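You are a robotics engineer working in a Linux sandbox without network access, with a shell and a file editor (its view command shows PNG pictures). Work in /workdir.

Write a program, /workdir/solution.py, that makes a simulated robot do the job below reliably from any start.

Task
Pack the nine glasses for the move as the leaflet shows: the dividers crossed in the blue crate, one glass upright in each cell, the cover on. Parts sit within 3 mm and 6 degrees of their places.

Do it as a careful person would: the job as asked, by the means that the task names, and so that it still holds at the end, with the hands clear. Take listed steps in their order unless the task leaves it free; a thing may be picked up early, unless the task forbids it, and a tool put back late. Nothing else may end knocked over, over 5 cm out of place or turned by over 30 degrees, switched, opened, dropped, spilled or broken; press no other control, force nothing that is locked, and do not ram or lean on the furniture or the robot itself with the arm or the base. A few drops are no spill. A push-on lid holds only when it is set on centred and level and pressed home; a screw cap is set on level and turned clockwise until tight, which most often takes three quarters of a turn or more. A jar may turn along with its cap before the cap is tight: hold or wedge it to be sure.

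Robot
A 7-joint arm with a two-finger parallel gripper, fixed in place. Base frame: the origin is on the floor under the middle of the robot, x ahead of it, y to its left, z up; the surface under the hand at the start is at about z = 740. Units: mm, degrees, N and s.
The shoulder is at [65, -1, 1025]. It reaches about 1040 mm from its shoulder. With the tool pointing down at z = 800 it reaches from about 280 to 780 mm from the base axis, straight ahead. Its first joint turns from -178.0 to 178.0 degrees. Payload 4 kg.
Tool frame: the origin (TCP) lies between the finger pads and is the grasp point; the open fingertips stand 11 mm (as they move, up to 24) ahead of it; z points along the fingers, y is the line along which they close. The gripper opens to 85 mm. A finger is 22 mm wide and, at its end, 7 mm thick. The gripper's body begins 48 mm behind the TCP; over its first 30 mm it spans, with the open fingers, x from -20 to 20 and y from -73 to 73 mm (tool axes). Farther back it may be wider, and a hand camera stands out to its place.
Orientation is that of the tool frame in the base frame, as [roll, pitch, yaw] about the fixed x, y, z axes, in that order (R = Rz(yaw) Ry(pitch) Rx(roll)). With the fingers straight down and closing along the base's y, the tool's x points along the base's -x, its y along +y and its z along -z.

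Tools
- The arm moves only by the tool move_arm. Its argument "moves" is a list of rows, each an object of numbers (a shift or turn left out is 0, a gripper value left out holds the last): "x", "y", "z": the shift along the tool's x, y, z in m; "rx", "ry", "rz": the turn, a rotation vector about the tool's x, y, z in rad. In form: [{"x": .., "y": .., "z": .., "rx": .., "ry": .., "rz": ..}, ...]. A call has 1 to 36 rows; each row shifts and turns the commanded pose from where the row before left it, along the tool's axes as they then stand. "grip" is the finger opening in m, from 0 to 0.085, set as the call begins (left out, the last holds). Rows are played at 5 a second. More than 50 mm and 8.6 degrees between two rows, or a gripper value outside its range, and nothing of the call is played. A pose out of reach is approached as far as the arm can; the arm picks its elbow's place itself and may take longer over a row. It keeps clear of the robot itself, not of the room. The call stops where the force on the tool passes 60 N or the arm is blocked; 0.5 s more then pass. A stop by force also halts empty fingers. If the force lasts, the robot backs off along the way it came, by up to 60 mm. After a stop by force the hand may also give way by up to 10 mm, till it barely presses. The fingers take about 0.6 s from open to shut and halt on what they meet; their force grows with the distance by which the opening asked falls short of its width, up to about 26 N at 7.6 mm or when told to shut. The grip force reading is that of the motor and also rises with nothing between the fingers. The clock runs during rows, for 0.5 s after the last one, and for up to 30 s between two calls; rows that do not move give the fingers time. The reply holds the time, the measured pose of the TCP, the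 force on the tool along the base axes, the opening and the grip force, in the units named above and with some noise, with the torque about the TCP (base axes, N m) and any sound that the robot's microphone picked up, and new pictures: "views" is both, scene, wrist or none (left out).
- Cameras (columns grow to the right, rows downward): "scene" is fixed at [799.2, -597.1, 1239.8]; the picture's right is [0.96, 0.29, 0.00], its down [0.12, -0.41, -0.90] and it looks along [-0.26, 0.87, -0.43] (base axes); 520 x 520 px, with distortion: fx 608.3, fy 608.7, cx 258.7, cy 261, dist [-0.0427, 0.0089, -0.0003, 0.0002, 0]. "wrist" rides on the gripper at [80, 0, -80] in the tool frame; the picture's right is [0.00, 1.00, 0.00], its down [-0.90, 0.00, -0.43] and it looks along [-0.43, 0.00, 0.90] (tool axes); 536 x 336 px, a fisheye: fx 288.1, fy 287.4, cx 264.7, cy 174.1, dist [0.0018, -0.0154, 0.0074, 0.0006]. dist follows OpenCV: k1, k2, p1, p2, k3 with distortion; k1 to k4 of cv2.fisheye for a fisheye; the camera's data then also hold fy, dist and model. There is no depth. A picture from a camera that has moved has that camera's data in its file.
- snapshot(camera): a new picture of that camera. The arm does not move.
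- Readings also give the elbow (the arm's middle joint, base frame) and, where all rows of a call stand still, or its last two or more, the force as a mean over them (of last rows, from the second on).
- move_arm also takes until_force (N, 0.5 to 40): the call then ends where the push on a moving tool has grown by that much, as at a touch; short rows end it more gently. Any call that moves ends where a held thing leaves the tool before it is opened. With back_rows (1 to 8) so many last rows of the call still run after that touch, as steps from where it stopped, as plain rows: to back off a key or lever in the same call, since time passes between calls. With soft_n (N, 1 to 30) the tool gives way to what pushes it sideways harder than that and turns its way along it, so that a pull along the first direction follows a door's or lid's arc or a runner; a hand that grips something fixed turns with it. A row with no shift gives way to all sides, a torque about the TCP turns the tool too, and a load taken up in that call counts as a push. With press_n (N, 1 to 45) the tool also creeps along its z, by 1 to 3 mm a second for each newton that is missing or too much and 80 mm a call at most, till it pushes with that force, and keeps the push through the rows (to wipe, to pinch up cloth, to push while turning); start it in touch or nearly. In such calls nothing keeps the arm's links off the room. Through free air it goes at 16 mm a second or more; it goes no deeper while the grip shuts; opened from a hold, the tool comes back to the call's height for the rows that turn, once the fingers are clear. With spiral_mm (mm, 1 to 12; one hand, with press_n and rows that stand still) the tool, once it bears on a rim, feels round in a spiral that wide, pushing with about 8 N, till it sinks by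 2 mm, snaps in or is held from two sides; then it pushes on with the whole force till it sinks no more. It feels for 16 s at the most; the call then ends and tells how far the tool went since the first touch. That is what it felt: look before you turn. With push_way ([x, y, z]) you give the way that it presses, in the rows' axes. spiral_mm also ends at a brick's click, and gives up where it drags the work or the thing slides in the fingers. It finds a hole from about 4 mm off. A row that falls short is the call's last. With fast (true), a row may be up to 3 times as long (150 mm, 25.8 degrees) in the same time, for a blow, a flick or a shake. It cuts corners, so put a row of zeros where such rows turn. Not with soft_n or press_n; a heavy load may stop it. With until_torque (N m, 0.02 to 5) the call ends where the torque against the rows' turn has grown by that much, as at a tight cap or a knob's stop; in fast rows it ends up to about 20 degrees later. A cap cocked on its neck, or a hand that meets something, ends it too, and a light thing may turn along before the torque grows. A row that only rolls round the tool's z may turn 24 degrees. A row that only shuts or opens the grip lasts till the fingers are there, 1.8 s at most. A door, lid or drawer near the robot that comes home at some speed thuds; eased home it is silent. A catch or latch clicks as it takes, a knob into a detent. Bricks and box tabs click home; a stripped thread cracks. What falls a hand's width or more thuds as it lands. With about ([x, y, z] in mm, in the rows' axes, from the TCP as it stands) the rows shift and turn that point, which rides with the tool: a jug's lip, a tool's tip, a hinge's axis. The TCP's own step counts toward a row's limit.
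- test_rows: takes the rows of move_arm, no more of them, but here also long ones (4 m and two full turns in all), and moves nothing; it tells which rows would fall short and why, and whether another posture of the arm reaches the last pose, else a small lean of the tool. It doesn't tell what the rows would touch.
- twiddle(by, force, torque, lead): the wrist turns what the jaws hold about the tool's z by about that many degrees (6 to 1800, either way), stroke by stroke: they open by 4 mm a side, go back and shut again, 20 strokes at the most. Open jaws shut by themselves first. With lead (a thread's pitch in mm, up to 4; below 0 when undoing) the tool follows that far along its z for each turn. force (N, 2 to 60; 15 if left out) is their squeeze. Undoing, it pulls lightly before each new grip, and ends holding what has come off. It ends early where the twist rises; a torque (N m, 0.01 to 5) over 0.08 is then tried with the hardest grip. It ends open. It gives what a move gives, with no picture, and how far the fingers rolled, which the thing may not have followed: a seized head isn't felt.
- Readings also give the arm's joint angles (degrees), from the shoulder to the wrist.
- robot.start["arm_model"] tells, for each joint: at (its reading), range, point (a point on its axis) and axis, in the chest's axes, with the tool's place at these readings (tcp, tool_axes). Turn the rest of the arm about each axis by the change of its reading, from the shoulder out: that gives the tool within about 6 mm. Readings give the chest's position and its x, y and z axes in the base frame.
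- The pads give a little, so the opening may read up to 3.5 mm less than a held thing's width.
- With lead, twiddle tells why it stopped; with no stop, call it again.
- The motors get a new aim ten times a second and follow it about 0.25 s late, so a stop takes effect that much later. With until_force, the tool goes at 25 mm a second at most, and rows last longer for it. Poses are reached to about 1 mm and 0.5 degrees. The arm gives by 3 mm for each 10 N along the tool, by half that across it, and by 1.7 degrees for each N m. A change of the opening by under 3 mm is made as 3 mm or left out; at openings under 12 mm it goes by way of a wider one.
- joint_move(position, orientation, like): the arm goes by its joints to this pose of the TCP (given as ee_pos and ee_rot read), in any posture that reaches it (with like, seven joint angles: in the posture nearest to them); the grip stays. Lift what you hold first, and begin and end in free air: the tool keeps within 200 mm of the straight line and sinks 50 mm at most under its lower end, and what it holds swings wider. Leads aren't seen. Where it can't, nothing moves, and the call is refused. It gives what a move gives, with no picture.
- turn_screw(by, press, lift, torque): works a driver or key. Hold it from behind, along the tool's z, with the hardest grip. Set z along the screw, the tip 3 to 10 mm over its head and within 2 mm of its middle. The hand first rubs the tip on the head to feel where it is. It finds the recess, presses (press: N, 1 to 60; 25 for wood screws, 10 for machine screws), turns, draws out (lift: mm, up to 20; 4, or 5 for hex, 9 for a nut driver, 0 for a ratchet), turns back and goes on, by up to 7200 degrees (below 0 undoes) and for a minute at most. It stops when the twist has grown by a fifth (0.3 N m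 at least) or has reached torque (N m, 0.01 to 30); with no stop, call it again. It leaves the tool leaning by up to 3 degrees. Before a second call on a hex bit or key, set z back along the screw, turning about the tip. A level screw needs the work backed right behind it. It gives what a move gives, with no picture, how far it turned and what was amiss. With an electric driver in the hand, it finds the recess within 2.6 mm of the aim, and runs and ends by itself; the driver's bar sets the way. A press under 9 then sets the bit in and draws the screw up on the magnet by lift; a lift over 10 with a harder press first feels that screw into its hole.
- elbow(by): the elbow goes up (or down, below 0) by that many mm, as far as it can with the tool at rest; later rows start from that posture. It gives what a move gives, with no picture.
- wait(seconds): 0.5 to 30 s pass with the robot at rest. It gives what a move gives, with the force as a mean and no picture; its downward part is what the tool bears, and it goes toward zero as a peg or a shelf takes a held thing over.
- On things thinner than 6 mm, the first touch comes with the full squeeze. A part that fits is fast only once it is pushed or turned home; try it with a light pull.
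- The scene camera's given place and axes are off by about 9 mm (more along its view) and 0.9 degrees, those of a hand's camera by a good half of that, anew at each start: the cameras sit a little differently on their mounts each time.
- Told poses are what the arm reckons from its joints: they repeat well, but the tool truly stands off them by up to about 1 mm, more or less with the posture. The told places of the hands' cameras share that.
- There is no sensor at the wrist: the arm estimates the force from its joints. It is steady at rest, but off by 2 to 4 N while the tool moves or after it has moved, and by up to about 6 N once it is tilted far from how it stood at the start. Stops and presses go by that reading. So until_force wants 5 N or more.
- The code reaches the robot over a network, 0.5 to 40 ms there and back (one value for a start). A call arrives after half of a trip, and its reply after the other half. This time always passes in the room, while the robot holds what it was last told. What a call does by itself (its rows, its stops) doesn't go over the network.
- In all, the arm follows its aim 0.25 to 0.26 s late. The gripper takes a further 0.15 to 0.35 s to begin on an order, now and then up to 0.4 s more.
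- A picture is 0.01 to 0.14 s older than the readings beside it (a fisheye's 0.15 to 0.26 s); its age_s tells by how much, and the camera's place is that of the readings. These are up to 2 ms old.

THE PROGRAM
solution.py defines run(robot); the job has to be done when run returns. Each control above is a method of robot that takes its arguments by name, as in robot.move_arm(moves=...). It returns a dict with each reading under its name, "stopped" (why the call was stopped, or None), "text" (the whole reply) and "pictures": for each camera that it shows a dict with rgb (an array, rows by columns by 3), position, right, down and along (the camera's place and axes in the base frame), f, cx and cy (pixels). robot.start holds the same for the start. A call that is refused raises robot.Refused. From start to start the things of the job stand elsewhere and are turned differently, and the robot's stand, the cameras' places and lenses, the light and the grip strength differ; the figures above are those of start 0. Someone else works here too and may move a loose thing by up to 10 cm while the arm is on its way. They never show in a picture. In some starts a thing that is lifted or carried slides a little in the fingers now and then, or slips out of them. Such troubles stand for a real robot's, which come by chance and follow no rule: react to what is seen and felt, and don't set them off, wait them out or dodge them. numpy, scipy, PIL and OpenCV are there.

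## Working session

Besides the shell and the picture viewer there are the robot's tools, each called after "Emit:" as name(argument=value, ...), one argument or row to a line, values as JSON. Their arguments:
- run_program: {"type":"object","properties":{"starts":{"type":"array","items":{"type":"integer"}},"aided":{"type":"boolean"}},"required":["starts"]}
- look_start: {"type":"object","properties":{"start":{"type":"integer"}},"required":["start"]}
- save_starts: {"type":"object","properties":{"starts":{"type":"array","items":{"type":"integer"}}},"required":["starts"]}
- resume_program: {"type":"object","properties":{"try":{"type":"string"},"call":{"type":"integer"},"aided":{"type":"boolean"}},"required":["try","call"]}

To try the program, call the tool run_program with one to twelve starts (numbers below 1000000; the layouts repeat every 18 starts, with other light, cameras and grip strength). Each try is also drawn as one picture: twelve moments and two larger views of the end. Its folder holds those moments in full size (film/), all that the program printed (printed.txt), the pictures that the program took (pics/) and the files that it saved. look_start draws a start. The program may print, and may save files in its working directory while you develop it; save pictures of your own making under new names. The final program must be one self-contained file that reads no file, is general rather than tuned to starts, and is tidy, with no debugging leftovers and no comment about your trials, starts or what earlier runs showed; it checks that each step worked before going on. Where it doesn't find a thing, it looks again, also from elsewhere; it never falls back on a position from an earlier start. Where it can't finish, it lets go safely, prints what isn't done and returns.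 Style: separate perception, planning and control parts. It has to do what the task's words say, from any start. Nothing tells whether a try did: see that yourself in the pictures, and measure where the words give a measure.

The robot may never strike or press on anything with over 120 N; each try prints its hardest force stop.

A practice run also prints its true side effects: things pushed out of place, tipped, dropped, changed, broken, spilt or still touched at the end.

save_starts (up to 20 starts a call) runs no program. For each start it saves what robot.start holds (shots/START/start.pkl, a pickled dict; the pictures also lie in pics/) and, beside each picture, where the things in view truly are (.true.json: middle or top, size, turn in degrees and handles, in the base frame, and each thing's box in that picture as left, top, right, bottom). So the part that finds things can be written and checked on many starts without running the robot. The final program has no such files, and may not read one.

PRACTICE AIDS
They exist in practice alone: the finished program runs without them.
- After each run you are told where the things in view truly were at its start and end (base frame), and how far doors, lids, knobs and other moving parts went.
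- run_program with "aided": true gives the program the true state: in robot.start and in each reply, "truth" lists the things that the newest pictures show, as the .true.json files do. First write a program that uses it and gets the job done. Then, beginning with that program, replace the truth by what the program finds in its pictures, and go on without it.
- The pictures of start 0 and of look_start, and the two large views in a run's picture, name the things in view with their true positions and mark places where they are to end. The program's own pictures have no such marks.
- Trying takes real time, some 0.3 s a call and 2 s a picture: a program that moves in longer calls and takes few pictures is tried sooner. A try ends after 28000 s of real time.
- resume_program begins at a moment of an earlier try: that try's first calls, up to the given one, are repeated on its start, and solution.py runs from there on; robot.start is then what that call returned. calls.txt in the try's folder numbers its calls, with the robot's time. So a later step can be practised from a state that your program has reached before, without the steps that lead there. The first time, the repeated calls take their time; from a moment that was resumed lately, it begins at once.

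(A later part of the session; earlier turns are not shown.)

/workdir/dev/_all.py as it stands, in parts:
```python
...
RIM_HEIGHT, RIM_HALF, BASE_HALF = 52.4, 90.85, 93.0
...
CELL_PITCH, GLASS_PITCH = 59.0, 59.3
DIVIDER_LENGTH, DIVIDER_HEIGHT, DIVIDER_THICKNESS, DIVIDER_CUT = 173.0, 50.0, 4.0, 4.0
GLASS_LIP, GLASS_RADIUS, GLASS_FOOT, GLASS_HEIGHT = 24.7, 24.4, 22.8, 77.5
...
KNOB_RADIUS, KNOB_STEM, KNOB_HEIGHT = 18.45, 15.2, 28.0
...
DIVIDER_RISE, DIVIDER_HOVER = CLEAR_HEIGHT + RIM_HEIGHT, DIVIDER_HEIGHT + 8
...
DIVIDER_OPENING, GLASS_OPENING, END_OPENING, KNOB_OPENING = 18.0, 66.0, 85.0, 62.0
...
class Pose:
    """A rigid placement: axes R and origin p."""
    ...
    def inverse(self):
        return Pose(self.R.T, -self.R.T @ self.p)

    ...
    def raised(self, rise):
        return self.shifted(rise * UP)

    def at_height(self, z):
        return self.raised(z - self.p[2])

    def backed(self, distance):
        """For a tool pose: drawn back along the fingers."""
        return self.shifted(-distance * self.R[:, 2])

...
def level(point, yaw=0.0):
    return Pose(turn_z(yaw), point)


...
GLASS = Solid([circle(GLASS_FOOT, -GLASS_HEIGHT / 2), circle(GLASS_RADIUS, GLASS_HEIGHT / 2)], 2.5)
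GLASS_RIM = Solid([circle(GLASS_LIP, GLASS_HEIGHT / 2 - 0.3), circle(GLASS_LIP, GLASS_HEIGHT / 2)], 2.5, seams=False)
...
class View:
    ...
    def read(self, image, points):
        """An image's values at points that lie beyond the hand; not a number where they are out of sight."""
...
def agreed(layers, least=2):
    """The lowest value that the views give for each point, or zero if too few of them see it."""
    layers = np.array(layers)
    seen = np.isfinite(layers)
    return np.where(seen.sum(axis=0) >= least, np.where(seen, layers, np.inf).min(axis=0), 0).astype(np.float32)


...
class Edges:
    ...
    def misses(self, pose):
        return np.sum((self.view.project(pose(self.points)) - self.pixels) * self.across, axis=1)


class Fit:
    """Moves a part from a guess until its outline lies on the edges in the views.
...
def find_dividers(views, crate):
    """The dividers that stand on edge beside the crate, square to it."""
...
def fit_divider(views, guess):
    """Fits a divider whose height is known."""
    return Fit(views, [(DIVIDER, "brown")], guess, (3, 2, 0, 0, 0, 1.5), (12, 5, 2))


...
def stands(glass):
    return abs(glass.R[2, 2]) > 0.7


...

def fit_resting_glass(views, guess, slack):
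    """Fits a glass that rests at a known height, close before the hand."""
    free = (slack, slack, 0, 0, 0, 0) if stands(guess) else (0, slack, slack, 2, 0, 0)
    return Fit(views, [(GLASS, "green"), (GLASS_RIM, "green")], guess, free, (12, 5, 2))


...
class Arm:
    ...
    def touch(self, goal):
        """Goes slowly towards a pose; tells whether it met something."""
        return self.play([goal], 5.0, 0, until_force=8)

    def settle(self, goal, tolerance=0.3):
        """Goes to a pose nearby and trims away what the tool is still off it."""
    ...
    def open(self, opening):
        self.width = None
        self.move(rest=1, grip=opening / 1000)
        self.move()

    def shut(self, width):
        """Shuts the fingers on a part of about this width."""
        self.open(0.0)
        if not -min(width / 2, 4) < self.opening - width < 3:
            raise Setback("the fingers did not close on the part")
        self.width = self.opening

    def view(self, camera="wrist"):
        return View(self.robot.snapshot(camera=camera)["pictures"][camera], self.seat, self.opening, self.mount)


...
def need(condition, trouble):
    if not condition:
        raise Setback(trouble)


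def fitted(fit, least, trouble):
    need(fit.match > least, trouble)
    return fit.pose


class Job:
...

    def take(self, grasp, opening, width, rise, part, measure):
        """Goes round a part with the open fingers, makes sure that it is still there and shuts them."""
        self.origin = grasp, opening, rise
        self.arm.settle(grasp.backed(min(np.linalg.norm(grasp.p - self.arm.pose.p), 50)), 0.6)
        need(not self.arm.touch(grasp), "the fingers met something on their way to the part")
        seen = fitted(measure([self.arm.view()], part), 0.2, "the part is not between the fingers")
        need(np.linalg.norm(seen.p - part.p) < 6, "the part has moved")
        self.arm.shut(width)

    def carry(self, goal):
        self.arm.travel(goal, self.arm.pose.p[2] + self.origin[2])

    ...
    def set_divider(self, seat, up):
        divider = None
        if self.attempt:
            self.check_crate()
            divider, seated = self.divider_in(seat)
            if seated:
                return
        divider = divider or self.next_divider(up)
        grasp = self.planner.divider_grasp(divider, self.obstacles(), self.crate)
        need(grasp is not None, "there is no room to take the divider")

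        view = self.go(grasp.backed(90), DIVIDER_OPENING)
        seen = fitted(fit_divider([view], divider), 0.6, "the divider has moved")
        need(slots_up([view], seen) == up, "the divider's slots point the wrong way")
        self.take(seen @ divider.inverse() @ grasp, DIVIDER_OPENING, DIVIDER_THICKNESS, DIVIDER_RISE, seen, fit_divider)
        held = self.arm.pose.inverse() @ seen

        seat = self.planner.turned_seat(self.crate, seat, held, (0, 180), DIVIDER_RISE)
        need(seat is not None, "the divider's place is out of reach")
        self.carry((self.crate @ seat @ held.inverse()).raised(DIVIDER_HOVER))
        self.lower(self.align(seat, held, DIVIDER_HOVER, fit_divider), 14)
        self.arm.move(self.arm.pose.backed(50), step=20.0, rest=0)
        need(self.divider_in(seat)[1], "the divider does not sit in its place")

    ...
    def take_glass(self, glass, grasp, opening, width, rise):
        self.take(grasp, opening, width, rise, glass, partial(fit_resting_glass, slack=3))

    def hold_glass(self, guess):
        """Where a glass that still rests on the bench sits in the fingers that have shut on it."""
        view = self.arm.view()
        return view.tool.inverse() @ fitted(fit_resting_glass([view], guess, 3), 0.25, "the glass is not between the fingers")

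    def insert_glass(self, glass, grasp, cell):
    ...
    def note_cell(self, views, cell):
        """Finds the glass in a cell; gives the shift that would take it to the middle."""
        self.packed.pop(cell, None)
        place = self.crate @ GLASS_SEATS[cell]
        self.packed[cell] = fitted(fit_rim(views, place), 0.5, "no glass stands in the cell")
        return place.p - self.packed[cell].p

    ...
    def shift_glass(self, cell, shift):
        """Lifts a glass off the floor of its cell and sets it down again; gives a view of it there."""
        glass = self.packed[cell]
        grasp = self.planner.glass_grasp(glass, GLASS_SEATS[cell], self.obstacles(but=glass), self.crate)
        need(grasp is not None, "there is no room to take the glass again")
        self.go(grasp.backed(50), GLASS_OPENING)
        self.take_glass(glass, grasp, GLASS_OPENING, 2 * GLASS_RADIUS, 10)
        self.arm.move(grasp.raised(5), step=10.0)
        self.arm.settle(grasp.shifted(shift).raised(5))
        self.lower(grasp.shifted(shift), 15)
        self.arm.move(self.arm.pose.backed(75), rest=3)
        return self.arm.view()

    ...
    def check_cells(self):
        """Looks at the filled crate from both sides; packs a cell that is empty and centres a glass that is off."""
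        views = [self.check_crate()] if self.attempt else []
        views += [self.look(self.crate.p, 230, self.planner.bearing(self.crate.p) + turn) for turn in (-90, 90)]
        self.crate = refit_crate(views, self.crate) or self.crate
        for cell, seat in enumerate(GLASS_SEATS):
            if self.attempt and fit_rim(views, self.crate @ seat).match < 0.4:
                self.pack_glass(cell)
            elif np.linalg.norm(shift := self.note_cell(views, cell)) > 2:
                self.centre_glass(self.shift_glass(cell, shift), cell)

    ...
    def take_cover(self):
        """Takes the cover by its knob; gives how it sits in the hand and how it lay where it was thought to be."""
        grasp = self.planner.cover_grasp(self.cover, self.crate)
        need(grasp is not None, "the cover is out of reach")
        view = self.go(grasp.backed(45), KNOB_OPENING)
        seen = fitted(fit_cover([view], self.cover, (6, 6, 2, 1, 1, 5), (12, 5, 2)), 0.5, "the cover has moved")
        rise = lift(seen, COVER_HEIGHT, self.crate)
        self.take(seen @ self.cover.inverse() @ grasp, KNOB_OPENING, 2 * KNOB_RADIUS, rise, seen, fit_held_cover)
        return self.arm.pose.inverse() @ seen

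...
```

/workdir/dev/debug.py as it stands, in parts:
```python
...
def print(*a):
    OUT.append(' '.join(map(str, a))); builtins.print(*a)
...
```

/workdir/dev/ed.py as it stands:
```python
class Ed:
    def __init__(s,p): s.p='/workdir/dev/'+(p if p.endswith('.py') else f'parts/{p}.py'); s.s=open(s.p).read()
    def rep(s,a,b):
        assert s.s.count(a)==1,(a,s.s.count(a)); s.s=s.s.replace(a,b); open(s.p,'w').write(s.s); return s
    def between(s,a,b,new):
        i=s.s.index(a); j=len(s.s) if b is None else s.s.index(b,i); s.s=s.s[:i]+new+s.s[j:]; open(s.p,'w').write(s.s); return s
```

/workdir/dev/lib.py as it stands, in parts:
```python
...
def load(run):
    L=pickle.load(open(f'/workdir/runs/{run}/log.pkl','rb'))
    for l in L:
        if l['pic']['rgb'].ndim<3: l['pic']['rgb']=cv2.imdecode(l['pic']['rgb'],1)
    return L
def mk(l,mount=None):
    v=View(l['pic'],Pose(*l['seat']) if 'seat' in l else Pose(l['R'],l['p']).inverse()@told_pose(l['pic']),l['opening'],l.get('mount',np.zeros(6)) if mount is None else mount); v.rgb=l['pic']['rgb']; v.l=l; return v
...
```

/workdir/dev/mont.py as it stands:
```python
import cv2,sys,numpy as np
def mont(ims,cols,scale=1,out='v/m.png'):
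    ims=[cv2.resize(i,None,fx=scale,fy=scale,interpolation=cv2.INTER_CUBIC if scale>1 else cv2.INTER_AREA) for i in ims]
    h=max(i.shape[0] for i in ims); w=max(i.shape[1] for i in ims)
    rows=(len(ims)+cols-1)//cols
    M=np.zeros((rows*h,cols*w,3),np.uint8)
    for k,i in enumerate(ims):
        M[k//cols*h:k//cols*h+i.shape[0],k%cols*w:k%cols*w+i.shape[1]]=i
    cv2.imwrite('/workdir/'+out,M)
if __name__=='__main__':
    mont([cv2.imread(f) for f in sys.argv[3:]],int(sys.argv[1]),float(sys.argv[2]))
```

View /workdir/v/m.png

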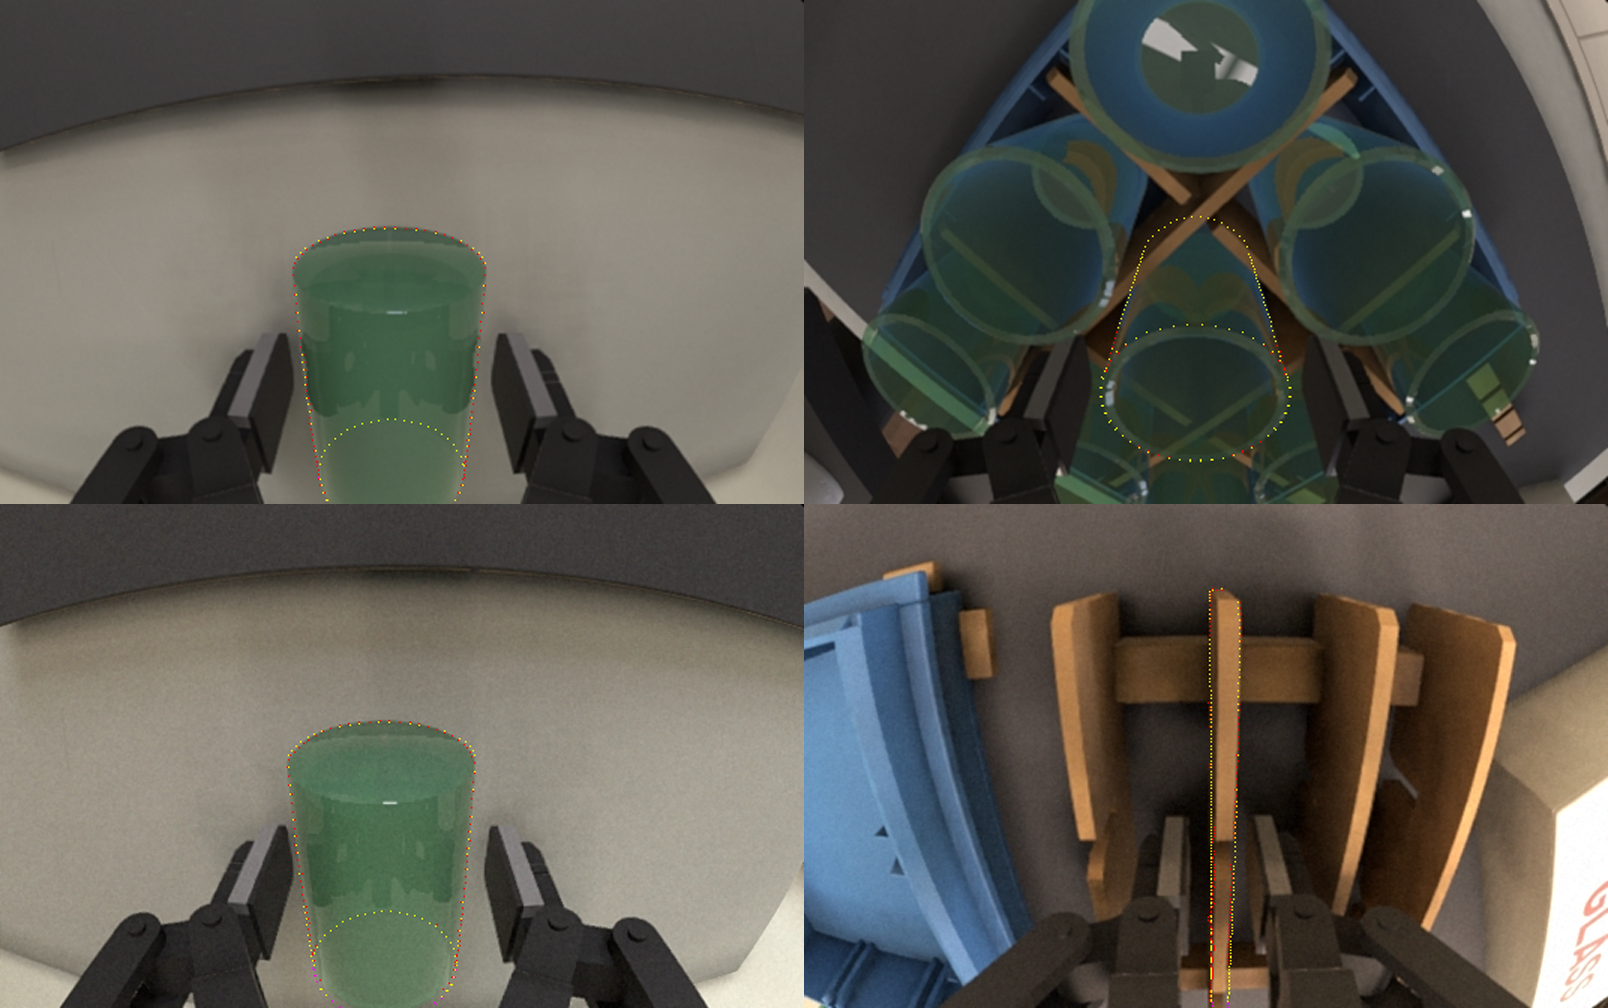

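```bash
cd /workdir/dev; cat > t_held2.py <<'EOF'
from lib import *
import lib
D=[]
for r in sorted(glob.glob('/workdir/runs/00[89]_*')):
    r=os.path.basename(r); L=load(r); cur=None
    for i,l in enumerate(L):
        if l['tag'].endswith('insert_glass/hold_glass'):
            v=mk(l); T=min([t for t in l['truth'] if 'juice' in t['name']],key=lambda t:np.linalg.norm(t['centre']-l['p']))
            C=Pose(*l['crate']); z=C.p[2]-RIM_HEIGHT+GLASS_HEIGHT/2-(12 if T['centre'][2]<785 else 0)
            f=fit_resting_glass([v],level(np.array(T['centre'])+[1,1,0],v.tool.heading).at_height(z),3)
            cur=dict(r=r,i=i,hold=l,held=v.tool.inverse()@f.pose,t0=v.tool.inverse()(T['centre']),m0=f.match,al=[]); D.append(cur)
        elif l['tag'].endswith('insert_glass/align') and cur:
            v=mk(l); T=min([t for t in l['truth'] if 'juice' in t['name']],key=lambda t:np.linalg.norm(t['centre']-l['p']))
            cur['al'].append(dict(l=l,i=i,slide=v.tool.inverse()(T['centre'])-cur['t0'],tilt=T['tilt']))
for d in D: d['held']=(d['held'].R,d['held'].p)
pickle.dump(D,open('/tmp/held.pkl','wb')); print(len(D))
for d in D:
    for a in d['al']:
        v=mk(a['l']); g=v.tool@Pose(*d['held']); P=[(GLASS,'green'),(GLASS_RIM,'green')]
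        out=[]
        for sl,re in (((0.01,0,0,0,0,0),(2,)),((1,0,1,0,1,0),(3,2)),((3,0,3,0,4,0),(12,5,2))):
            f=Fit([v],P,g,sl,re); e=g.inverse()@f.pose
            hits=[round(float(np.sum(np.exp(-.5*x.misses(f.pose)**2))/max(x.expected,1)),2) for x in f.edges]
            out.append(f"{hits[0]:.2f} {hits[1]:.2f} x{e.p[0]:5.1f} z{e.p[2]:5.1f} p{np.degrees(e.R[0,2]):5.1f}")
        print(d['r'][2:],a['i'],'slide',a['slide'].round(1),a['tilt'],'|',' | '.join(out))
EOF
python t_held2.py
```

```text
108
8_start1 50 slide [-0.1  0.2  0.1] 0 | 0.70 0.48 x -0.0 z -0.0 p  0.0 | 0.69 0.56 x -0.4 z -0.6 p -0.0 | 0.69 0.57 x -0.4 z -0.6 p -0.0
8_start1 54 slide [0.5 0.6 0.3] 0 | 0.56 0.67 x -0.0 z  0.0 p -0.0 | 0.58 0.75 x -0.6 z -0.5 p  0.1 | 0.59 0.76 x -0.6 z -0.6 p  0.1
8_start1 58 slide [-0.3  0.8 -0. ] 0 | 0.66 0.64 x -0.0 z  0.0 p  0.0 | 0.69 0.66 x -0.4 z -0.2 p  0.2 | 0.69 0.66 x -0.4 z -0.2 p  0.2
8_start1 62 slide [ 1.  -0.   0.9] 0 | 0.75 0.37 x  0.0 z -0.0 p -0.0 | 0.83 0.61 x -0.4 z -1.1 p  0.2 | 0.81 0.62 x -0.4 z -1.1 p  0.2
8_start1 66 slide [0.8 0.7 0.3] 0 | 0.61 0.60 x -0.0 z  0.0 p -0.0 | 0.63 0.72 x -0.6 z -0.6 p  0.0 | 0.63 0.73 x -0.6 z -0.6 p  0.0
8_start1 70 slide [ 0.6  0.5 -0.1] 0 | 0.58 0.55 x -0.0 z  0.0 p  0.0 | 0.64 0.63 x -0.8 z -0.6 p  0.3 | 0.64 0.65 x -0.9 z -0.7 p  0.2
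8_start1 71 slide [0.4 0.3 0.4] 0 | 0.60 0.55 x -0.0 z  0.0 p  0.0 | 0.68 0.64 x -0.8 z -0.6 p  0.3 | 0.67 0.65 x -0.8 z -0.7 p  0.2
8_start1 75 slide [ 0.2 -0.3 -0.3] 0 | 0.90 0.65 x -0.0 z -0.0 p  0.0 | 0.89 0.71 x -0.2 z -0.3 p -0.1 | 0.89 0.71 x -0.2 z -0.3 p -0.1
8_start1 79 slide [ 0.1  0.5 -0.2] 0 | 0.70 0.71 x -0.0 z  0.0 p  0.0 | 0.69 0.81 x -0.3 z -0.4 p -0.1 | 0.69 0.82 x -0.3 z -0.4 p -0.1
8_start1 88 slide [ 0.9  0.6 -0.4] 0 | 0.66 0.57 x -0.0 z  0.0 p -0.0 | 0.68 0.69 x -0.6 z -0.6 p  0.0 | 0.68 0.70 x -0.6 z -0.7 p  0.0
8_start12 54 slide [-0.9 -0.2  0.3] 0 | 0.59 0.47 x  0.0 z  0.0 p  0.0 | 0.62 0.59 x -0.5 z -0.9 p  0.1 | 0.62 0.60 x -0.6 z -1.0 p  0.1
8_start12 58 slide [-0.2 -0.  -0. ] 0 | 0.50 0.65 x  0.0 z -0.0 p  0.0 | 0.56 0.76 x -0.7 z -0.8 p  0.3 | 0.55 0.76 x -0.8 z -0.9 p  0.3
8_start12 62 slide [ 0.3 -0.1 -0.4] 0 | 0.55 0.57 x  0.0 z  0.0 p -0.0 | 0.60 0.69 x -0.5 z -0.8 p  0.1 | 0.56 0.72 x -0.6 z -0.9 p  0.1
8_start12 66 slide [ 0.2  1.  -0.2] 0 | 0.67 0.51 x -0.0 z  0.0 p -0.0 | 0.71 0.58 x -0.4 z -0.7 p  0.2 | 0.71 0.59 x -0.4 z -0.7 p  0.3
8_start12 70 slide [ 0.5 -0.1 -0.2] 0 | 0.50 0.59 x -0.0 z  0.0 p  0.0 | 0.56 0.68 x -0.7 z -0.8 p  0.4 | 0.56 0.68 x -0.8 z -0.8 p  0.4
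8_start12 74 slide [1.  0.5 0.2] 0 | 0.49 0.54 x -0.0 z  0.0 p  0.0 | 0.56 0.69 x -0.8 z -1.0 p  0.2 | 0.57 0.70 x -0.8 z -1.0 p  0.2
8_start12 78 slide [0.4 0.3 0.4] 0 | 0.85 0.58 x -0.0 z  0.0 p  0.0 | 0.87 0.71 x -0.4 z -0.6 p -0.1 | 0.87 0.71 x -0.4 z -0.6 p -0.0
8_start12 82 slide [1.4 0.2 0.2] 0 | 0.63 0.76 x -0.0 z  0.0 p -0.0 | 0.64 0.81 x -0.4 z -0.5 p  0.1 | 0.64 0.81 x -0.5 z -0.5 p  0.1
8_start12 90 slide [ 1.  -0.1 -0.4] 0 | 0.64 0.64 x -0.0 z  0.0 p -0.0 | 0.67 0.71 x -0.5 z -0.5 p  0.2 | 0.67 0.70 x -0.5 z -0.5 p  0.3
8_start14 38 slide [ 0.7 -0.2 -0.6] 0 | 0.65 0.47 x  0.0 z  0.0 p -0.0 | 0.69 0.46 x  0.4 z  0.4 p  0.3 | 0.68 0.47 x  0.3 z  0.3 p -0.0
8_start14 42 slide [-0.   0.4 -0.2] 1 | 0.61 0.60 x -0.0 z  0.0 p -0.0 | 0.60 0.64 x -0.2 z -0.3 p -0.0 | 0.59 0.64 x -0.4 z -0.4 p -0.1
8_start14 46 slide [ 1.3 -0.  -0.3] 1 | 0.65 0.61 x -0.0 z  0.0 p -0.0 | 0.68 0.59 x  0.1 z  0.4 p -0.0 | 0.68 0.60 x  0.1 z  0.4 p -0.1
8_start14 50 slide [ 0.2 -0.  -0.7] 1 | 0.75 0.54 x  0.0 z  0.0 p -0.0 | 0.81 0.52 x  0.5 z  0.4 p  0.6 | 0.81 0.51 x  0.5 z  0.4 p  0.7
8_start14 54 slide [0.5 0.3 0.5] 0 | 0.66 0.53 x  0.0 z  0.0 p -0.0 | 0.65 0.56 x -0.2 z -0.4 p  0.1 | 0.65 0.55 x -0.2 z -0.4 p  0.1
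8_start14 58 slide [ 0.4 -0.3 -0.1] 0 | 0.56 0.58 x -0.0 z  0.0 p -0.0 | 0.60 0.54 x -0.0 z  0.1 p  0.5 | 0.59 0.56 x -0.1 z  0.0 p  0.4
8_start14 62 slide [ 0.7 -0.3  0. ] 0 | 0.81 0.63 x  0.0 z  0.0 p  0.0 | 0.84 0.58 x  0.2 z  0.2 p  0.3 | 0.83 0.59 x  0.1 z  0.2 p  0.3
8_start14 66 slide [ 0.9 -0.3 -0.1] 0 | 0.69 0.61 x -0.0 z  0.0 p  0.0 | 0.69 0.63 x -0.1 z -0.1 p  0.0 | 0.69 0.63 x -0.2 z -0.1 p  0.0
8_start14 74 slide [ 0.7 -0.7 -0.5] 0 | 0.67 0.54 x -0.0 z  0.0 p -0.0 | 0.67 0.56 x -0.0 z  0.0 p  0.0 | 0.67 0.57 x -0.1 z -0.0 p -0.1
8_start2 35 slide [ 1.2  0.2 -0.1] 0 | 0.56 0.49 x -0.0 z  0.0 p  0.0 | 0.63 0.59 x -0.7 z -0.9 p  0.3 | 0.62 0.62 x -0.7 z -1.0 p  0.2
8_start2 48 slide [-0.6  0.5 -0.2] 1 | 0.47 0.57 x -0.0 z  0.0 p  0.0 | 0.53 0.73 x -0.7 z -0.8 p  0.2 | 0.53 0.74 x -0.8 z -0.9 p  0.2
8_start2 52 slide [ 0.3  0.8 -0.5] 0 | 0.47 0.62 x -0.0 z  0.0 p  0.0 | 0.53 0.69 x -0.7 z -0.7 p  0.3 | 0.54 0.69 x -0.8 z -0.8 p  0.3
8_start2 56 slide [-0.5  0.9  0.5] 1 | 0.55 0.50 x  0.0 z  0.0 p  0.0 | 0.61 0.61 x -0.6 z -0.8 p  0.4 | 0.61 0.61 x -0.7 z -0.9 p  0.4
8_start2 57 slide [ 0.   1.3 -0.2] 1 | 0.58 0.55 x  0.0 z  0.0 p  0.0 | 0.65 0.68 x -0.7 z -0.9 p  0.4 | 0.64 0.69 x -0.8 z -0.9 p  0.4
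8_start2 61 slide [ 0.6 -0.2 -0.1] 1 | 0.40 0.41 x  0.0 z  0.0 p  0.0 | 0.46 0.62 x -0.5 z -1.0 p  0.2 | 0.46 0.60 x -0.5 z -1.0 p  0.3
8_start2 65 slide [-0.5  0.7 -0.6] 1 | 0.47 0.43 x  0.0 z  0.0 p -0.0 | 0.49 0.59 x -0.3 z -0.6 p  0.4 | 0.49 0.59 x -0.3 z -0.6 p  0.4
8_start2 112 slide [-0.   0.7 -0.4] 0 | 0.81 0.53 x -0.0 z  0.0 p  0.0 | 0.83 0.55 x -0.2 z -0.3 p  0.4 | 0.83 0.55 x -0.2 z -0.3 p  0.4
8_start2 120 slide [-0.2  0.1  0.2] 0 | 0.61 0.62 x -0.0 z  0.0 p  0.0 | 0.65 0.68 x -0.6 z -0.4 p  0.2 | 0.65 0.68 x -0.6 z -0.5 p  0.2
8_start2 128 slide [-0.7  1.2 -0.6] 0 | 0.60 0.64 x -0.0 z  0.0 p  0.0 | 0.63 0.66 x -0.5 z -0.3 p  0.3 | 0.63 0.66 x -0.5 z -0.3 p  0.3
8_start4 35 slide [ 0.2  0.8 -0.4] 0 | 0.70 0.50 x -0.0 z  0.0 p -0.0 | 0.71 0.50 x -0.1 z -0.2 p  0.2 | 0.71 0.50 x -0.2 z -0.2 p  0.1
8_start4 39 slide [ 0.1  0.7 -0.4] 0 | 0.54 0.50 x -0.0 z  0.0 p  0.0 | 0.56 0.50 x -0.1 z -0.0 p  0.3 | 0.55 0.50 x -0.4 z -0.2 p  0.2
8_start4 43 slide [0.5 0.6 0.2] 1 | 0.60 0.52 x -0.0 z  0.0 p -0.0 | 0.62 0.54 x -0.6 z -0.5 p  0.0 | 0.61 0.55 x -0.8 z -0.7 p -0.2
8_start4 47 slide [ 0.8  0.4 -0.4] 0 | 0.83 0.48 x -0.0 z  0.0 p  0.0 | 0.83 0.50 x -0.2 z -0.2 p  0.1 | 0.83 0.49 x -0.2 z -0.2 p  0.2
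8_start4 51 slide [-0.1  1.8 -0.2] 0 | 0.64 0.55 x -0.0 z  0.0 p  0.0 | 0.64 0.59 x -0.4 z -0.4 p  0.1 | 0.64 0.60 x -0.4 z -0.4 p  0.1
8_start4 55 slide [0.5 1.1 0.4] 0 | 0.60 0.53 x  0.0 z  0.0 p -0.0 | 0.64 0.54 x -0.0 z -0.1 p  0.5 | 0.63 0.54 x -0.1 z -0.2 p  0.5
8_start4 61 slide [ 0.3  1.  -0.4] 0 | 0.90 0.53 x  0.0 z  0.0 p  0.0 | 0.90 0.55 x -0.1 z -0.2 p  0.1 | 0.90 0.55 x -0.1 z -0.2 p  0.2
8_start4 65 slide [0.8 0.4 0.1] 0 | 0.66 0.59 x -0.0 z  0.0 p  0.0 | 0.67 0.65 x -0.4 z -0.5 p -0.0 | 0.67 0.65 x -0.5 z -0.5 p -0.1
8_start4 74 slide [ 0.4 -0.1  0.3] 0 | 0.64 0.58 x -0.0 z  0.0 p  0.0 | 0.65 0.60 x -0.3 z -0.2 p -0.0 | 0.65 0.61 x -0.3 z -0.3 p -0.0
8_start7 35 slide [-0.8  0.6 -0.4] 0 | 0.76 0.45 x  0.0 z  0.0 p -0.0 | 0.80 0.43 x  0.2 z  0.0 p  0.7 | 0.81 0.43 x  0.2 z  0.1 p  0.7
8_start7 39 slide [-0.8  0.5 -0.3] 0 | 0.59 0.57 x -0.0 z  0.0 p -0.0 | 0.67 0.50 x -0.1 z  0.1 p  0.9 | 0.66 0.52 x -0.2 z -0.0 p  0.7
8_start7 43 slide [-1.1  0.  -0.8] 1 | 0.46 0.67 x -0.0 z  0.0 p -0.0 | 0.49 0.62 x  0.1 z  0.3 p  0.3 | 0.42 0.65 x -0.6 z -0.3 p  0.5
8_start7 47 slide [-0.6  1.1 -0.2] 1 | 0.71 0.58 x  0.0 z -0.0 p -0.0 | 0.72 0.61 x  0.1 z  0.1 p  0.1 | 0.72 0.57 x  0.2 z  0.1 p  0.1
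8_start7 51 slide [-1.1 -0.6 -0.4] 1 | 0.65 0.69 x -0.0 z  0.0 p -0.0 | 0.65 0.70 x -0.2 z -0.1 p  0.1 | 0.65 0.70 x -0.2 z -0.1 p  0.1
8_start7 55 slide [-1.2  0.3 -0.3] 1 | 0.57 0.52 x  0.0 z -0.0 p -0.0 | 0.63 0.48 x  0.6 z  0.4 p  0.6 | 0.62 0.47 x  0.7 z  0.5 p  0.7
8_start7 56 slide [-1.1 -0.1 -0.5] 0 | 0.58 0.53 x  0.0 z  0.0 p -0.0 | 0.58 0.54 x  0.1 z -0.1 p  0.0 | 0.58 0.55 x  0.1 z -0.1 p  0.0
8_start7 60 slide [-0.3 -0.3 -0.2] 0 | 0.80 0.74 x  0.0 z -0.0 p -0.0 | 0.82 0.81 x  0.1 z -0.1 p -0.1 | 0.82 0.81 x  0.1 z -0.1 p -0.1
8_start7 64 slide [-0.1  0.6 -0.4] 1 | 0.66 0.57 x  0.0 z  0.0 p -0.0 | 0.71 0.50 x  0.3 z  0.3 p  0.6 | 0.71 0.50 x  0.3 z  0.3 p  0.6
8_start7 72 slide [0.  0.8 0.1] 0 | 0.67 0.57 x  0.0 z  0.0 p -0.0 | 0.73 0.51 x  0.2 z  0.2 p  0.6 | 0.72 0.51 x  0.1 z  0.2 p  0.6
9_start10 40 slide [ 0.4 -1.3  0.2] 0 | 0.70 0.43 x -0.0 z  0.0 p  0.0 | 0.72 0.36 x -0.0 z -0.1 p  0.5 | 0.73 0.36 x -0.1 z -0.1 p  0.5
9_start10 45 slide [ 0.6 -1.   0. ] 0 | 0.62 0.54 x -0.0 z  0.0 p  0.0 | 0.65 0.54 x -0.2 z -0.0 p  0.2 | 0.64 0.53 x -0.2 z -0.0 p  0.2
9_start10 50 slide [ 0.4 -1.1 -0.2] 0 | 0.65 0.61 x  0.0 z  0.0 p  0.0 | 0.64 0.66 x -0.1 z -0.2 p -0.0 | 0.64 0.65 x -0.1 z -0.2 p -0.0
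9_start10 55 slide [ 1.   0.2 -0.1] 1 | 0.73 0.50 x  0.0 z  0.0 p  0.0 | 0.76 0.48 x  0.0 z  0.1 p  0.6 | 0.76 0.48 x  0.0 z  0.1 p  0.7
9_start10 60 slide [ 0.5 -0.5 -0.5] 0 | 0.64 0.57 x -0.0 z  0.0 p  0.0 | 0.65 0.61 x -0.2 z -0.1 p  0.2 | 0.66 0.57 x -0.2 z -0.1 p  0.3
9_start10 61 slide [ 0.5 -1.1 -0.4] 0 | 0.68 0.58 x -0.0 z  0.0 p -0.0 | 0.69 0.58 x -0.1 z -0.1 p  0.2 | 0.69 0.58 x -0.2 z -0.1 p  0.2
9_start10 66 slide [ 0.8 -0.9  0.4] 0 | 0.65 0.63 x  0.0 z  0.0 p  0.0 | 0.65 0.71 x -0.3 z -0.4 p  0.0 | 0.65 0.71 x -0.3 z -0.4 p  0.0
9_start10 71 slide [-0.2 -0.7 -0.1] 0 | 0.88 0.54 x  0.0 z  0.0 p  0.0 | 0.89 0.64 x -0.3 z -0.4 p  0.1 | 0.89 0.65 x -0.3 z -0.4 p  0.1
9_start10 76 slide [-0.5 -1.3 -0.1] 0 | 0.68 0.58 x -0.0 z  0.0 p  0.0 | 0.69 0.58 x -0.1 z -0.0 p  0.1 | 0.69 0.58 x -0.1 z -0.1 p  0.1
9_start10 81 slide [ 0.6 -1.2 -0.6] 1 | 0.59 0.66 x -0.0 z  0.0 p  0.0 | 0.63 0.61 x  0.1 z  0.2 p  0.3 | 0.63 0.61 x  0.1 z  0.2 p  0.3
9_start3 41 slide [-0.1  0.1  0.1] 1 | 0.69 0.60 x  0.0 z  0.0 p  0.0 | 0.76 0.54 x  0.5 z  0.5 p  0.6 | 0.77 0.53 x  0.6 z  0.6 p  0.7
9_start3 46 slide [-1.4 -0.6 -0.2] 0 | 0.55 0.62 x -0.0 z  0.0 p -0.0 | 0.62 0.55 x  0.1 z  0.3 p  0.7 | 0.62 0.57 x  0.0 z  0.3 p  0.6
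9_start3 51 slide [-0.7 -0.6 -0.8] 1 | 0.52 0.58 x -0.0 z  0.0 p -0.0 | 0.59 0.56 x  0.6 z  0.7 p  1.0 | 0.59 0.56 x  0.6 z  0.7 p  0.9
9_start3 62 slide [-0.6 -1.2 -0.4] 0 | 0.81 0.67 x  0.0 z  0.0 p -0.0 | 0.85 0.64 x  0.2 z  0.3 p  0.5 | 0.85 0.62 x  0.2 z  0.4 p  0.5
9_start3 67 slide [-0.3 -0.8 -0.1] 1 | 0.56 0.63 x  0.0 z  0.0 p -0.0 | 0.62 0.58 x -0.0 z  0.0 p  0.9 | 0.61 0.57 x  0.0 z  0.1 p  1.0
9_start3 78 slide [-1.  -0.4 -0.3] 0 | 0.53 0.62 x  0.0 z -0.0 p -0.0 | 0.55 0.61 x -0.0 z -0.0 p  0.3 | 0.55 0.60 x -0.1 z -0.0 p  0.5
9_start3 83 slide [-0.3 -0.6 -0.4] 0 | 0.90 0.61 x -0.0 z  0.0 p  0.0 | 0.92 0.59 x  0.0 z  0.2 p  0.2 | 0.92 0.60 x  0.0 z  0.2 p  0.2
9_start3 88 slide [-0.5 -0.3 -0.5] 0 | 0.70 0.73 x  0.0 z  0.0 p -0.0 | 0.72 0.71 x  0.2 z  0.2 p  0.2 | 0.73 0.68 x  0.2 z  0.2 p  0.3
9_start3 93 slide [-0.5 -0.1 -0.5] 0 | 0.67 0.59 x -0.0 z  0.0 p  0.0 | 0.72 0.52 x  0.1 z  0.3 p  0.6 | 0.72 0.52 x  0.1 z  0.3 p  0.6
9_start5 46 slide [-0.2 -0.3 -0. ] 0 | 0.61 0.65 x  0.0 z  0.0 p -0.0 | 0.64 0.73 x -0.5 z -0.7 p  0.4 | 0.65 0.74 x -0.6 z -0.7 p  0.4
9_start5 51 slide [ 0.   0.9 -0.4] 0 | 0.58 0.77 x -0.0 z  0.0 p  0.0 | 0.58 0.78 x -0.4 z -0.4 p  0.1 | 0.60 0.78 x -0.5 z -0.4 p  0.1
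9_start5 56 slide [0.4 0.9 0.4] 1 | 0.46 0.63 x  0.0 z  0.0 p -0.0 | 0.48 0.70 x -0.5 z -0.6 p  0.2 | 0.41 0.65 x -3.9 z -2.9 p  2.6
9_start5 57 slide [ 0.9  0.7 -0.4] 2 | 0.49 0.75 x -0.0 z  0.0 p -0.0 | 0.51 0.78 x -0.6 z -0.6 p  0.2 | 0.50 0.76 x -0.8 z -0.7 p  0.2
9_start5 58 slide [ 0.9  0.5 -0.3] 0 | 0.46 0.59 x -0.0 z  0.0 p  0.0 | 0.49 0.74 x -0.7 z -0.9 p -0.1 | 0.43 0.67 x -4.4 z -3.3 p  2.2
9_start5 66 slide [ 0.  -0.3  0.4] 0 | 0.68 0.59 x -0.0 z  0.0 p  0.0 | 0.73 0.70 x -0.6 z -0.8 p  0.3 | 0.73 0.71 x -0.7 z -0.9 p  0.2
9_start5 71 slide [ 1.   0.6 -0.2] 0 | 0.59 0.62 x -0.0 z  0.0 p -0.0 | 0.60 0.79 x -0.5 z -0.6 p -0.2 | 0.58 0.79 x -0.6 z -0.7 p -0.2
9_start5 76 slide [ 0.6  1.  -0.7] 0 | 0.49 0.75 x -0.0 z  0.0 p -0.0 | 0.53 0.79 x -0.5 z -0.5 p  0.1 | 0.53 0.80 x -0.5 z -0.6 p  0.2
9_start5 81 slide [ 0.9  0.3 -0.2] 0 | 0.72 0.64 x  0.0 z  0.0 p  0.0 | 0.74 0.66 x -0.2 z -0.3 p  0.3 | 0.73 0.66 x -0.3 z -0.4 p  0.3
9_start5 95 slide [ 0.4  0.8 -0.7] 0 | 0.65 0.66 x -0.0 z  0.0 p -0.0 | 0.66 0.75 x -0.5 z -0.5 p  0.0 | 0.66 0.76 x -0.5 z -0.6 p  0.0
9_start5 100 slide [ 0.4  1.  -0.4] 0 | 0.62 0.69 x  0.0 z  0.0 p -0.0 | 0.64 0.74 x -0.2 z -0.3 p  0.1 | 0.63 0.74 x -0.2 z -0.4 p  0.1
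9_start6 40 slide [-1.4 -0.3 -0.1] 1 | 0.51 0.53 x -0.0 z  0.0 p -0.0 | 0.57 0.55 x  0.2 z  0.4 p  0.9 | 0.58 0.53 x  0.3 z  0.5 p  1.2
9_start6 56 slide [-1.2  0.5 -0.2] 0 | 0.65 0.61 x -0.0 z  0.0 p -0.0 | 0.65 0.61 x -0.2 z -0.1 p  0.2 | 0.66 0.61 x -0.2 z -0.1 p  0.2
9_start6 61 slide [-0.9 -0.2 -0.4] 0 | 0.58 0.49 x -0.0 z  0.0 p -0.0 | 0.68 0.45 x  0.4 z  0.6 p  1.3 | 0.67 0.44 x  0.5 z  0.6 p  1.4
9_start6 66 slide [-1.1  0.9  0.2] 0 | 0.78 0.49 x  0.0 z  0.0 p  0.0 | 0.79 0.51 x -0.0 z -0.2 p  0.3 | 0.79 0.50 x -0.0 z -0.2 p  0.3
9_start6 71 slide [-1.9 -0.5 -0.8] 1 | 0.59 0.50 x  0.0 z  0.0 p  0.0 | 0.61 0.51 x  0.1 z -0.0 p  0.7 | 0.62 0.50 x  0.1 z -0.0 p  0.7
9_start6 76 slide [-1.1  0.2  0.3] 0 | 0.62 0.53 x  0.0 z  0.0 p -0.0 | 0.66 0.56 x -0.3 z -0.4 p  0.5 | 0.65 0.57 x -0.4 z -0.4 p  0.5
9_start6 81 slide [-1.1  0.3  0.4] 0 | 0.88 0.54 x  0.0 z  0.0 p -0.0 | 0.89 0.57 x -0.0 z -0.2 p  0.2 | 0.89 0.57 x -0.1 z -0.2 p  0.2
9_start6 86 slide [-1.1 -0.4 -0.6] 0 | 0.67 0.56 x -0.0 z  0.0 p  0.0 | 0.70 0.57 x  0.2 z  0.3 p  0.9 | 0.70 0.56 x  0.3 z  0.3 p  1.0
9_start6 107 slide [-0.1  0.2 -0. ] 1 | 0.66 0.58 x -0.0 z  0.0 p  0.0 | 0.71 0.56 x -0.2 z -0.0 p  0.9 | 0.71 0.56 x -0.1 z  0.0 p  1.0
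9_start8 49 slide [ 0.  -0.4 -0. ] 1 | 0.68 0.60 x -0.0 z  0.0 p  0.0 | 0.69 0.56 x  0.1 z  0.3 p  0.4 | 0.69 0.54 x  0.1 z  0.3 p  0.4
9_start8 54 slide [ 0.  -1.  -0.5] 0 | 0.53 0.68 x -0.0 z  0.0 p  0.0 | 0.56 0.66 x -0.3 z -0.2 p  0.6 | 0.59 0.66 x -0.3 z -0.2 p  0.6
9_start8 59 slide [-0.3 -0.8  0.4] 1 | 0.58 0.66 x -0.0 z  0.0 p  0.0 | 0.62 0.63 x -0.1 z  0.1 p  0.8 | 0.60 0.64 x -0.3 z -0.1 p  0.4
9_start8 67 slide [ 0.6  0.  -0.1] 0 | 0.81 0.61 x -0.0 z -0.0 p  0.0 | 0.83 0.60 x -0.2 z -0.2 p  0.4 | 0.82 0.61 x -0.3 z -0.2 p  0.3
9_start8 72 slide [ 0.6 -0.3 -0.1] 0 | 0.64 0.68 x  0.0 z  0.0 p  0.0 | 0.68 0.70 x  0.0 z  0.0 p  0.6 | 0.68 0.70 x  0.0 z -0.0 p  0.6
9_start8 77 slide [ 0.3 -0.3  0.1] 0 | 0.58 0.61 x -0.0 z  0.0 p -0.0 | 0.61 0.59 x -0.1 z  0.0 p  0.8 | 0.61 0.60 x -0.2 z  0.0 p  0.8
9_start8 82 slide [-0.4 -0.2 -0.1] 0 | 0.83 0.71 x  0.0 z  0.0 p  0.0 | 0.83 0.68 x  0.1 z  0.0 p  0.1 | 0.83 0.68 x  0.0 z -0.0 p  0.1
9_start8 87 slide [-0.4 -0.9  0.1] 0 | 0.63 0.67 x  0.0 z  0.0 p -0.0 | 0.63 0.68 x  0.0 z  0.1 p  0.3 | 0.63 0.68 x  0.0 z  0.1 p  0.3
9_start9 40 slide [-0.7 -0.6 -0.2] 0 | 0.78 0.63 x -0.0 z  0.0 p -0.0 | 0.79 0.69 x -0.3 z -0.5 p  0.1 | 0.78 0.70 x -0.4 z -0.6 p  0.1
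9_start9 45 slide [-0.3 -0.2  0.5] 0 | 0.63 0.65 x  0.0 z  0.0 p -0.0 | 0.67 0.68 x -0.2 z -0.2 p  0.8 | 0.67 0.66 x -0.3 z -0.3 p  0.7
9_start9 50 slide [ 0.5 -0.5  0. ] 0 | 0.61 0.76 x -0.0 z  0.0 p -0.0 | 0.63 0.76 x -0.4 z -0.3 p  0.3 | 0.62 0.76 x -0.5 z -0.3 p  0.3
9_start9 55 slide [-0.4  0.3 -0.3] 0 | 0.81 0.68 x  0.0 z  0.0 p -0.0 | 0.83 0.65 x  0.2 z  0.1 p  0.3 | 0.84 0.61 x  0.3 z  0.2 p  0.6
9_start9 63 slide [0.6 0.2 0.2] 0 | 0.63 0.69 x  0.0 z  0.0 p  0.0 | 0.66 0.63 x  0.1 z  0.2 p  0.6 | 0.66 0.63 x  0.1 z  0.2 p  0.5
9_start9 68 slide [ 0.4  0.  -0.4] 1 | 0.62 0.63 x  0.0 z  0.0 p -0.0 | 0.65 0.61 x  0.1 z  0.1 p  0.4 | 0.65 0.61 x  0.1 z  0.1 p  0.5
9_start9 73 slide [-0.1 -1.3 -0.2] 0 | 0.83 0.70 x -0.0 z  0.0 p -0.0 | 0.85 0.71 x -0.1 z -0.1 p  0.3 | 0.85 0.71 x -0.1 z -0.1 p  0.3
9_start9 78 slide [-0.3 -0.9 -0.6] 1 | 0.66 0.68 x  0.0 z  0.0 p -0.0 | 0.66 0.67 x -0.2 z -0.2 p  0.4 | 0.66 0.67 x -0.3 z -0.2 p  0.4
9_start9 167 slide [-0.2 -0.6  0.2] 1 | 0.66 0.67 x -0.0 z  0.0 p -0.0 | 0.69 0.67 x -0.2 z  0.0 p  0.4 | 0.69 0.66 x -0.2 z  0.0 p  0.4
```

```bash
cd /workdir/dev; python - <<'EOF'
from ed import Ed
j=Ed('job')
j.between('    def take(self','    def carry','''    def surround(self, grasp, opening, rise):
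        """Goes round a part with the open fingers."""
        self.origin = grasp, opening, rise
        self.arm.settle(grasp.backed(min(np.linalg.norm(grasp.p - self.arm.pose.p), 50)), 0.6)
        need(not self.arm.touch(grasp), "the fingers met something on their way to the part")

''')
j.rep('''        self.take(seen @ divider.inverse() @ grasp, DIVIDER_OPENING, DIVIDER_THICKNESS, DIVIDER_RISE, seen, fit_divider)
''','''        self.surround(seen @ divider.inverse() @ grasp, DIVIDER_OPENING, DIVIDER_RISE)
        self.arm.shut(DIVIDER_THICKNESS)
''')
j.rep('''        self.take(grasp, opening, width, rise, glass, partial(fit_resting_glass, slack=3))
''','''        """Goes round a glass on the bench, makes sure that it is still there and shuts the fingers."""
        self.surround(grasp, opening, rise)
        seen = fitted(fit_resting_glass([self.arm.view()], glass), 0.25, "the glass is not between the fingers")
        need(np.linalg.norm(seen.p - glass.p) < 6, "the glass has moved")
        self.arm.shut(width)
''')
j.rep('''        return view.tool.inverse() @ fitted(fit_resting_glass([view], guess, 3), 0.25, "the glass is not between the fingers")
''','''        seen = fitted(fit_resting_glass([view], guess), 0.25, "the glass is not between the fingers")
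        return view.tool.inverse() @ seen
''')
j.rep('''        self.take_glass(glass, grasp, GLASS_OPENING, 2 * GLASS_RADIUS, 10)
''','''        self.surround(grasp, GLASS_OPENING, 10)
        self.arm.shut(2 * GLASS_RADIUS)
''')
j.rep('''        self.take(seen @ self.cover.inverse() @ grasp, KNOB_OPENING, 2 * KNOB_RADIUS, rise, seen, fit_held_cover)
''','''        self.surround(seen @ self.cover.inverse() @ grasp, KNOB_OPENING, rise)
        self.arm.shut(2 * KNOB_RADIUS)
''')
j.rep('''"""Takes the cover by its knob; gives how it sits in the hand and how it lay where it was thought to be."""''','''"""Takes the cover by its knob; gives how it sits in the hand."""''')
j.rep('self.note_cell(views, cell)) > 2:','self.note_cell(views, cell)) > 2.2:')
Ed('glasses').between('def fit_resting_glass',None,'''def fit_resting_glass(views, guess):
    """Fits a glass that rests at a known height between the fingers."""
    if stands(guess):
        return Fit(views, [(GLASS, "green"), (GLASS_RIM, "green")], guess, (3, 3, 0, 0, 0, 0), (12, 5, 2))
    return Fit(views, [(GLASS, "green")], guess, (0, 3, 3, 2, 0, 0), (12, 5, 2))


def fit_held_glass(views, guess):
    """Fits a glass between pads that close along its y axis; it counts as slid only if that fits clearly better."""
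    parts = [(GLASS, "green"), (GLASS_RIM, "green")]
    still = Fit(views, parts, guess, (1, 0, 1, 0, 1, 0), (3, 2))
    slid = Fit(views, parts, guess, (3, 0, 3, 0, 4, 0), (12, 5, 2))
    return slid if slid.match > still.match + 0.08 else still
''')
EOF
cat > t_slots.py <<'EOF'
from lib import *
def vals(views,divider):
    along = np.arange(-75.0, 75.1, 0.5)
    points = divider.raised(DIVIDER_HEIGHT / 2)(np.outer(along, [1, 0, 0]))
    edge = agreed([view.read(view.brown, points) for view in views], least=1)
    dips = [edge[np.abs(along - slot) < 6].min() for slot in (-CELL_PITCH / 2, CELL_PITCH / 2)]
    return round(float(np.mean(dips) / np.median(edge)),2)
for r in sorted(glob.glob('/workdir/runs/0[01][0-9]_*/log.pkl')):
    r=r.split('/')[-2]
    if r<'008': continue
    L=load(r); k=[i for i,l in enumerate(L) if 'set_divider' in l['tag']][0]
    C=Pose(*L[k]['crate']); vs=[mk(L[i],L[k]['mount']) for i in (8,9,1)]
    ds=sorted(find_dividers(vs,C),key=lambda d:C.inverse()(d.p)[0])
    print(r,[(vals(vs,d),[vals([v],d) for v in vs]) for d in ds],'close',[vals([mk(l)],fit_divider([mk(l)],min(ds,key=lambda d:np.linalg.norm((d.p-l['p'])[:2]))).pose) for l in L if l['tag']=='set_divider/go'])
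EOF
python t_slots.py
```

```text
008_start1 [(-0.01, [0.37, -0.01, 0.14]), (0.02, [0.06, 0.02, 0.12]), (0.84, [0.95, 0.98, 0.84]), (0.95, [1.01, 0.96, 0.95])] close [0.44, 0.42, 0.96, 0.99]
008_start12 [(-0.04, [0.46, -0.04, 0.02]), (-0.01, [0.08, 0.02, -0.01]), (0.97, [0.99, 0.97, 0.93]), (0.97, [0.97, 0.99, 0.97])] close [0.48, 0.42, 0.96, 0.97, 0.94]
008_start14 [(0.05, [0.53, 0.07, 0.05]), (0.06, [0.25, 0.12, 0.05]), (0.94, [0.98, 0.98, 0.94]), (0.98, [0.96, 0.99, 0.98])] close [0.38, 0.42, 0.99, 0.98]
008_start2 [(0.03, [0.43, 0.03, 0.05]), (0.08, [0.16, 0.09, 0.1]), (0.88, [0.97, 0.99, 0.88]), (0.97, [0.99, 0.99, 0.96])] close [0.49, 0.45, 0.89, 0.97]
008_start4 [(0.08, [0.57, 0.07, 0.12]), (0.1, [0.29, 0.11, 0.12]), (0.96, [0.97, 0.96, 0.96]), (0.9, [0.97, 0.99, 0.9])] close [0.47, 0.44, 0.96, 0.97]
008_start7 [(0.08, [0.39, 0.06, 0.11]), (0.12, [0.24, 0.16, 0.11]), (0.94, [0.98, 0.97, 0.94]), (0.99, [0.51, 0.99, 0.99])] close [0.42, 0.45, 0.98, 0.98]
009_start10 [(0.09, [0.42, 0.07, 0.23]), (0.09, [0.23, 0.09, 0.21]), (0.94, [0.96, 0.99, 0.94]), (0.98, [0.98, 0.99, 0.98])] close [0.42, 0.42, 0.98, 0.98]
009_start3 [(0.03, [0.48, 0.03, 0.12]), (0.06, [0.24, 0.08, 0.11]), (0.97, [0.98, 0.98, 0.97]), (0.98, [0.99, 0.97, 0.98])] close [0.42, 0.5, 0.99, 0.97]
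009_start5 [(1.03, [0.98, 0.96, 1.05]), (0.14, [0.19, 0.13, 0.18]), (0.97, [0.97, 0.96, 0.89]), (1.01, [0.95, 0.94, 1.05])] close [0.49, 1.0, 0.92, 0.93]
009_start6 [(-0.01, [0.48, -0.01, 0.11]), (0.03, [0.12, 0.03, 0.14]), (0.89, [0.98, 0.99, 0.89]), (0.96, [1.0, 0.99, 0.96])] close [0.45, 0.47, 0.93, 0.99]
009_start8 [(0.03, [0.47, 0.03, 0.06]), (0.01, [0.21, 0.03, 0.09]), (0.86, [0.97, 0.97, 0.86]), (0.95, [1.01, 0.97, 0.95])] close [0.36, 0.51, 0.96, 0.96]
009_start9 [(-0.01, [0.41, -0.01, 0.05]), (0.05, [0.17, 0.08, 0.07]), (0.97, [0.97, 0.97, 0.95]), (0.97, [0.98, 0.95, 0.98])] close [0.47, 0.48, 0.97, 0.95]
```

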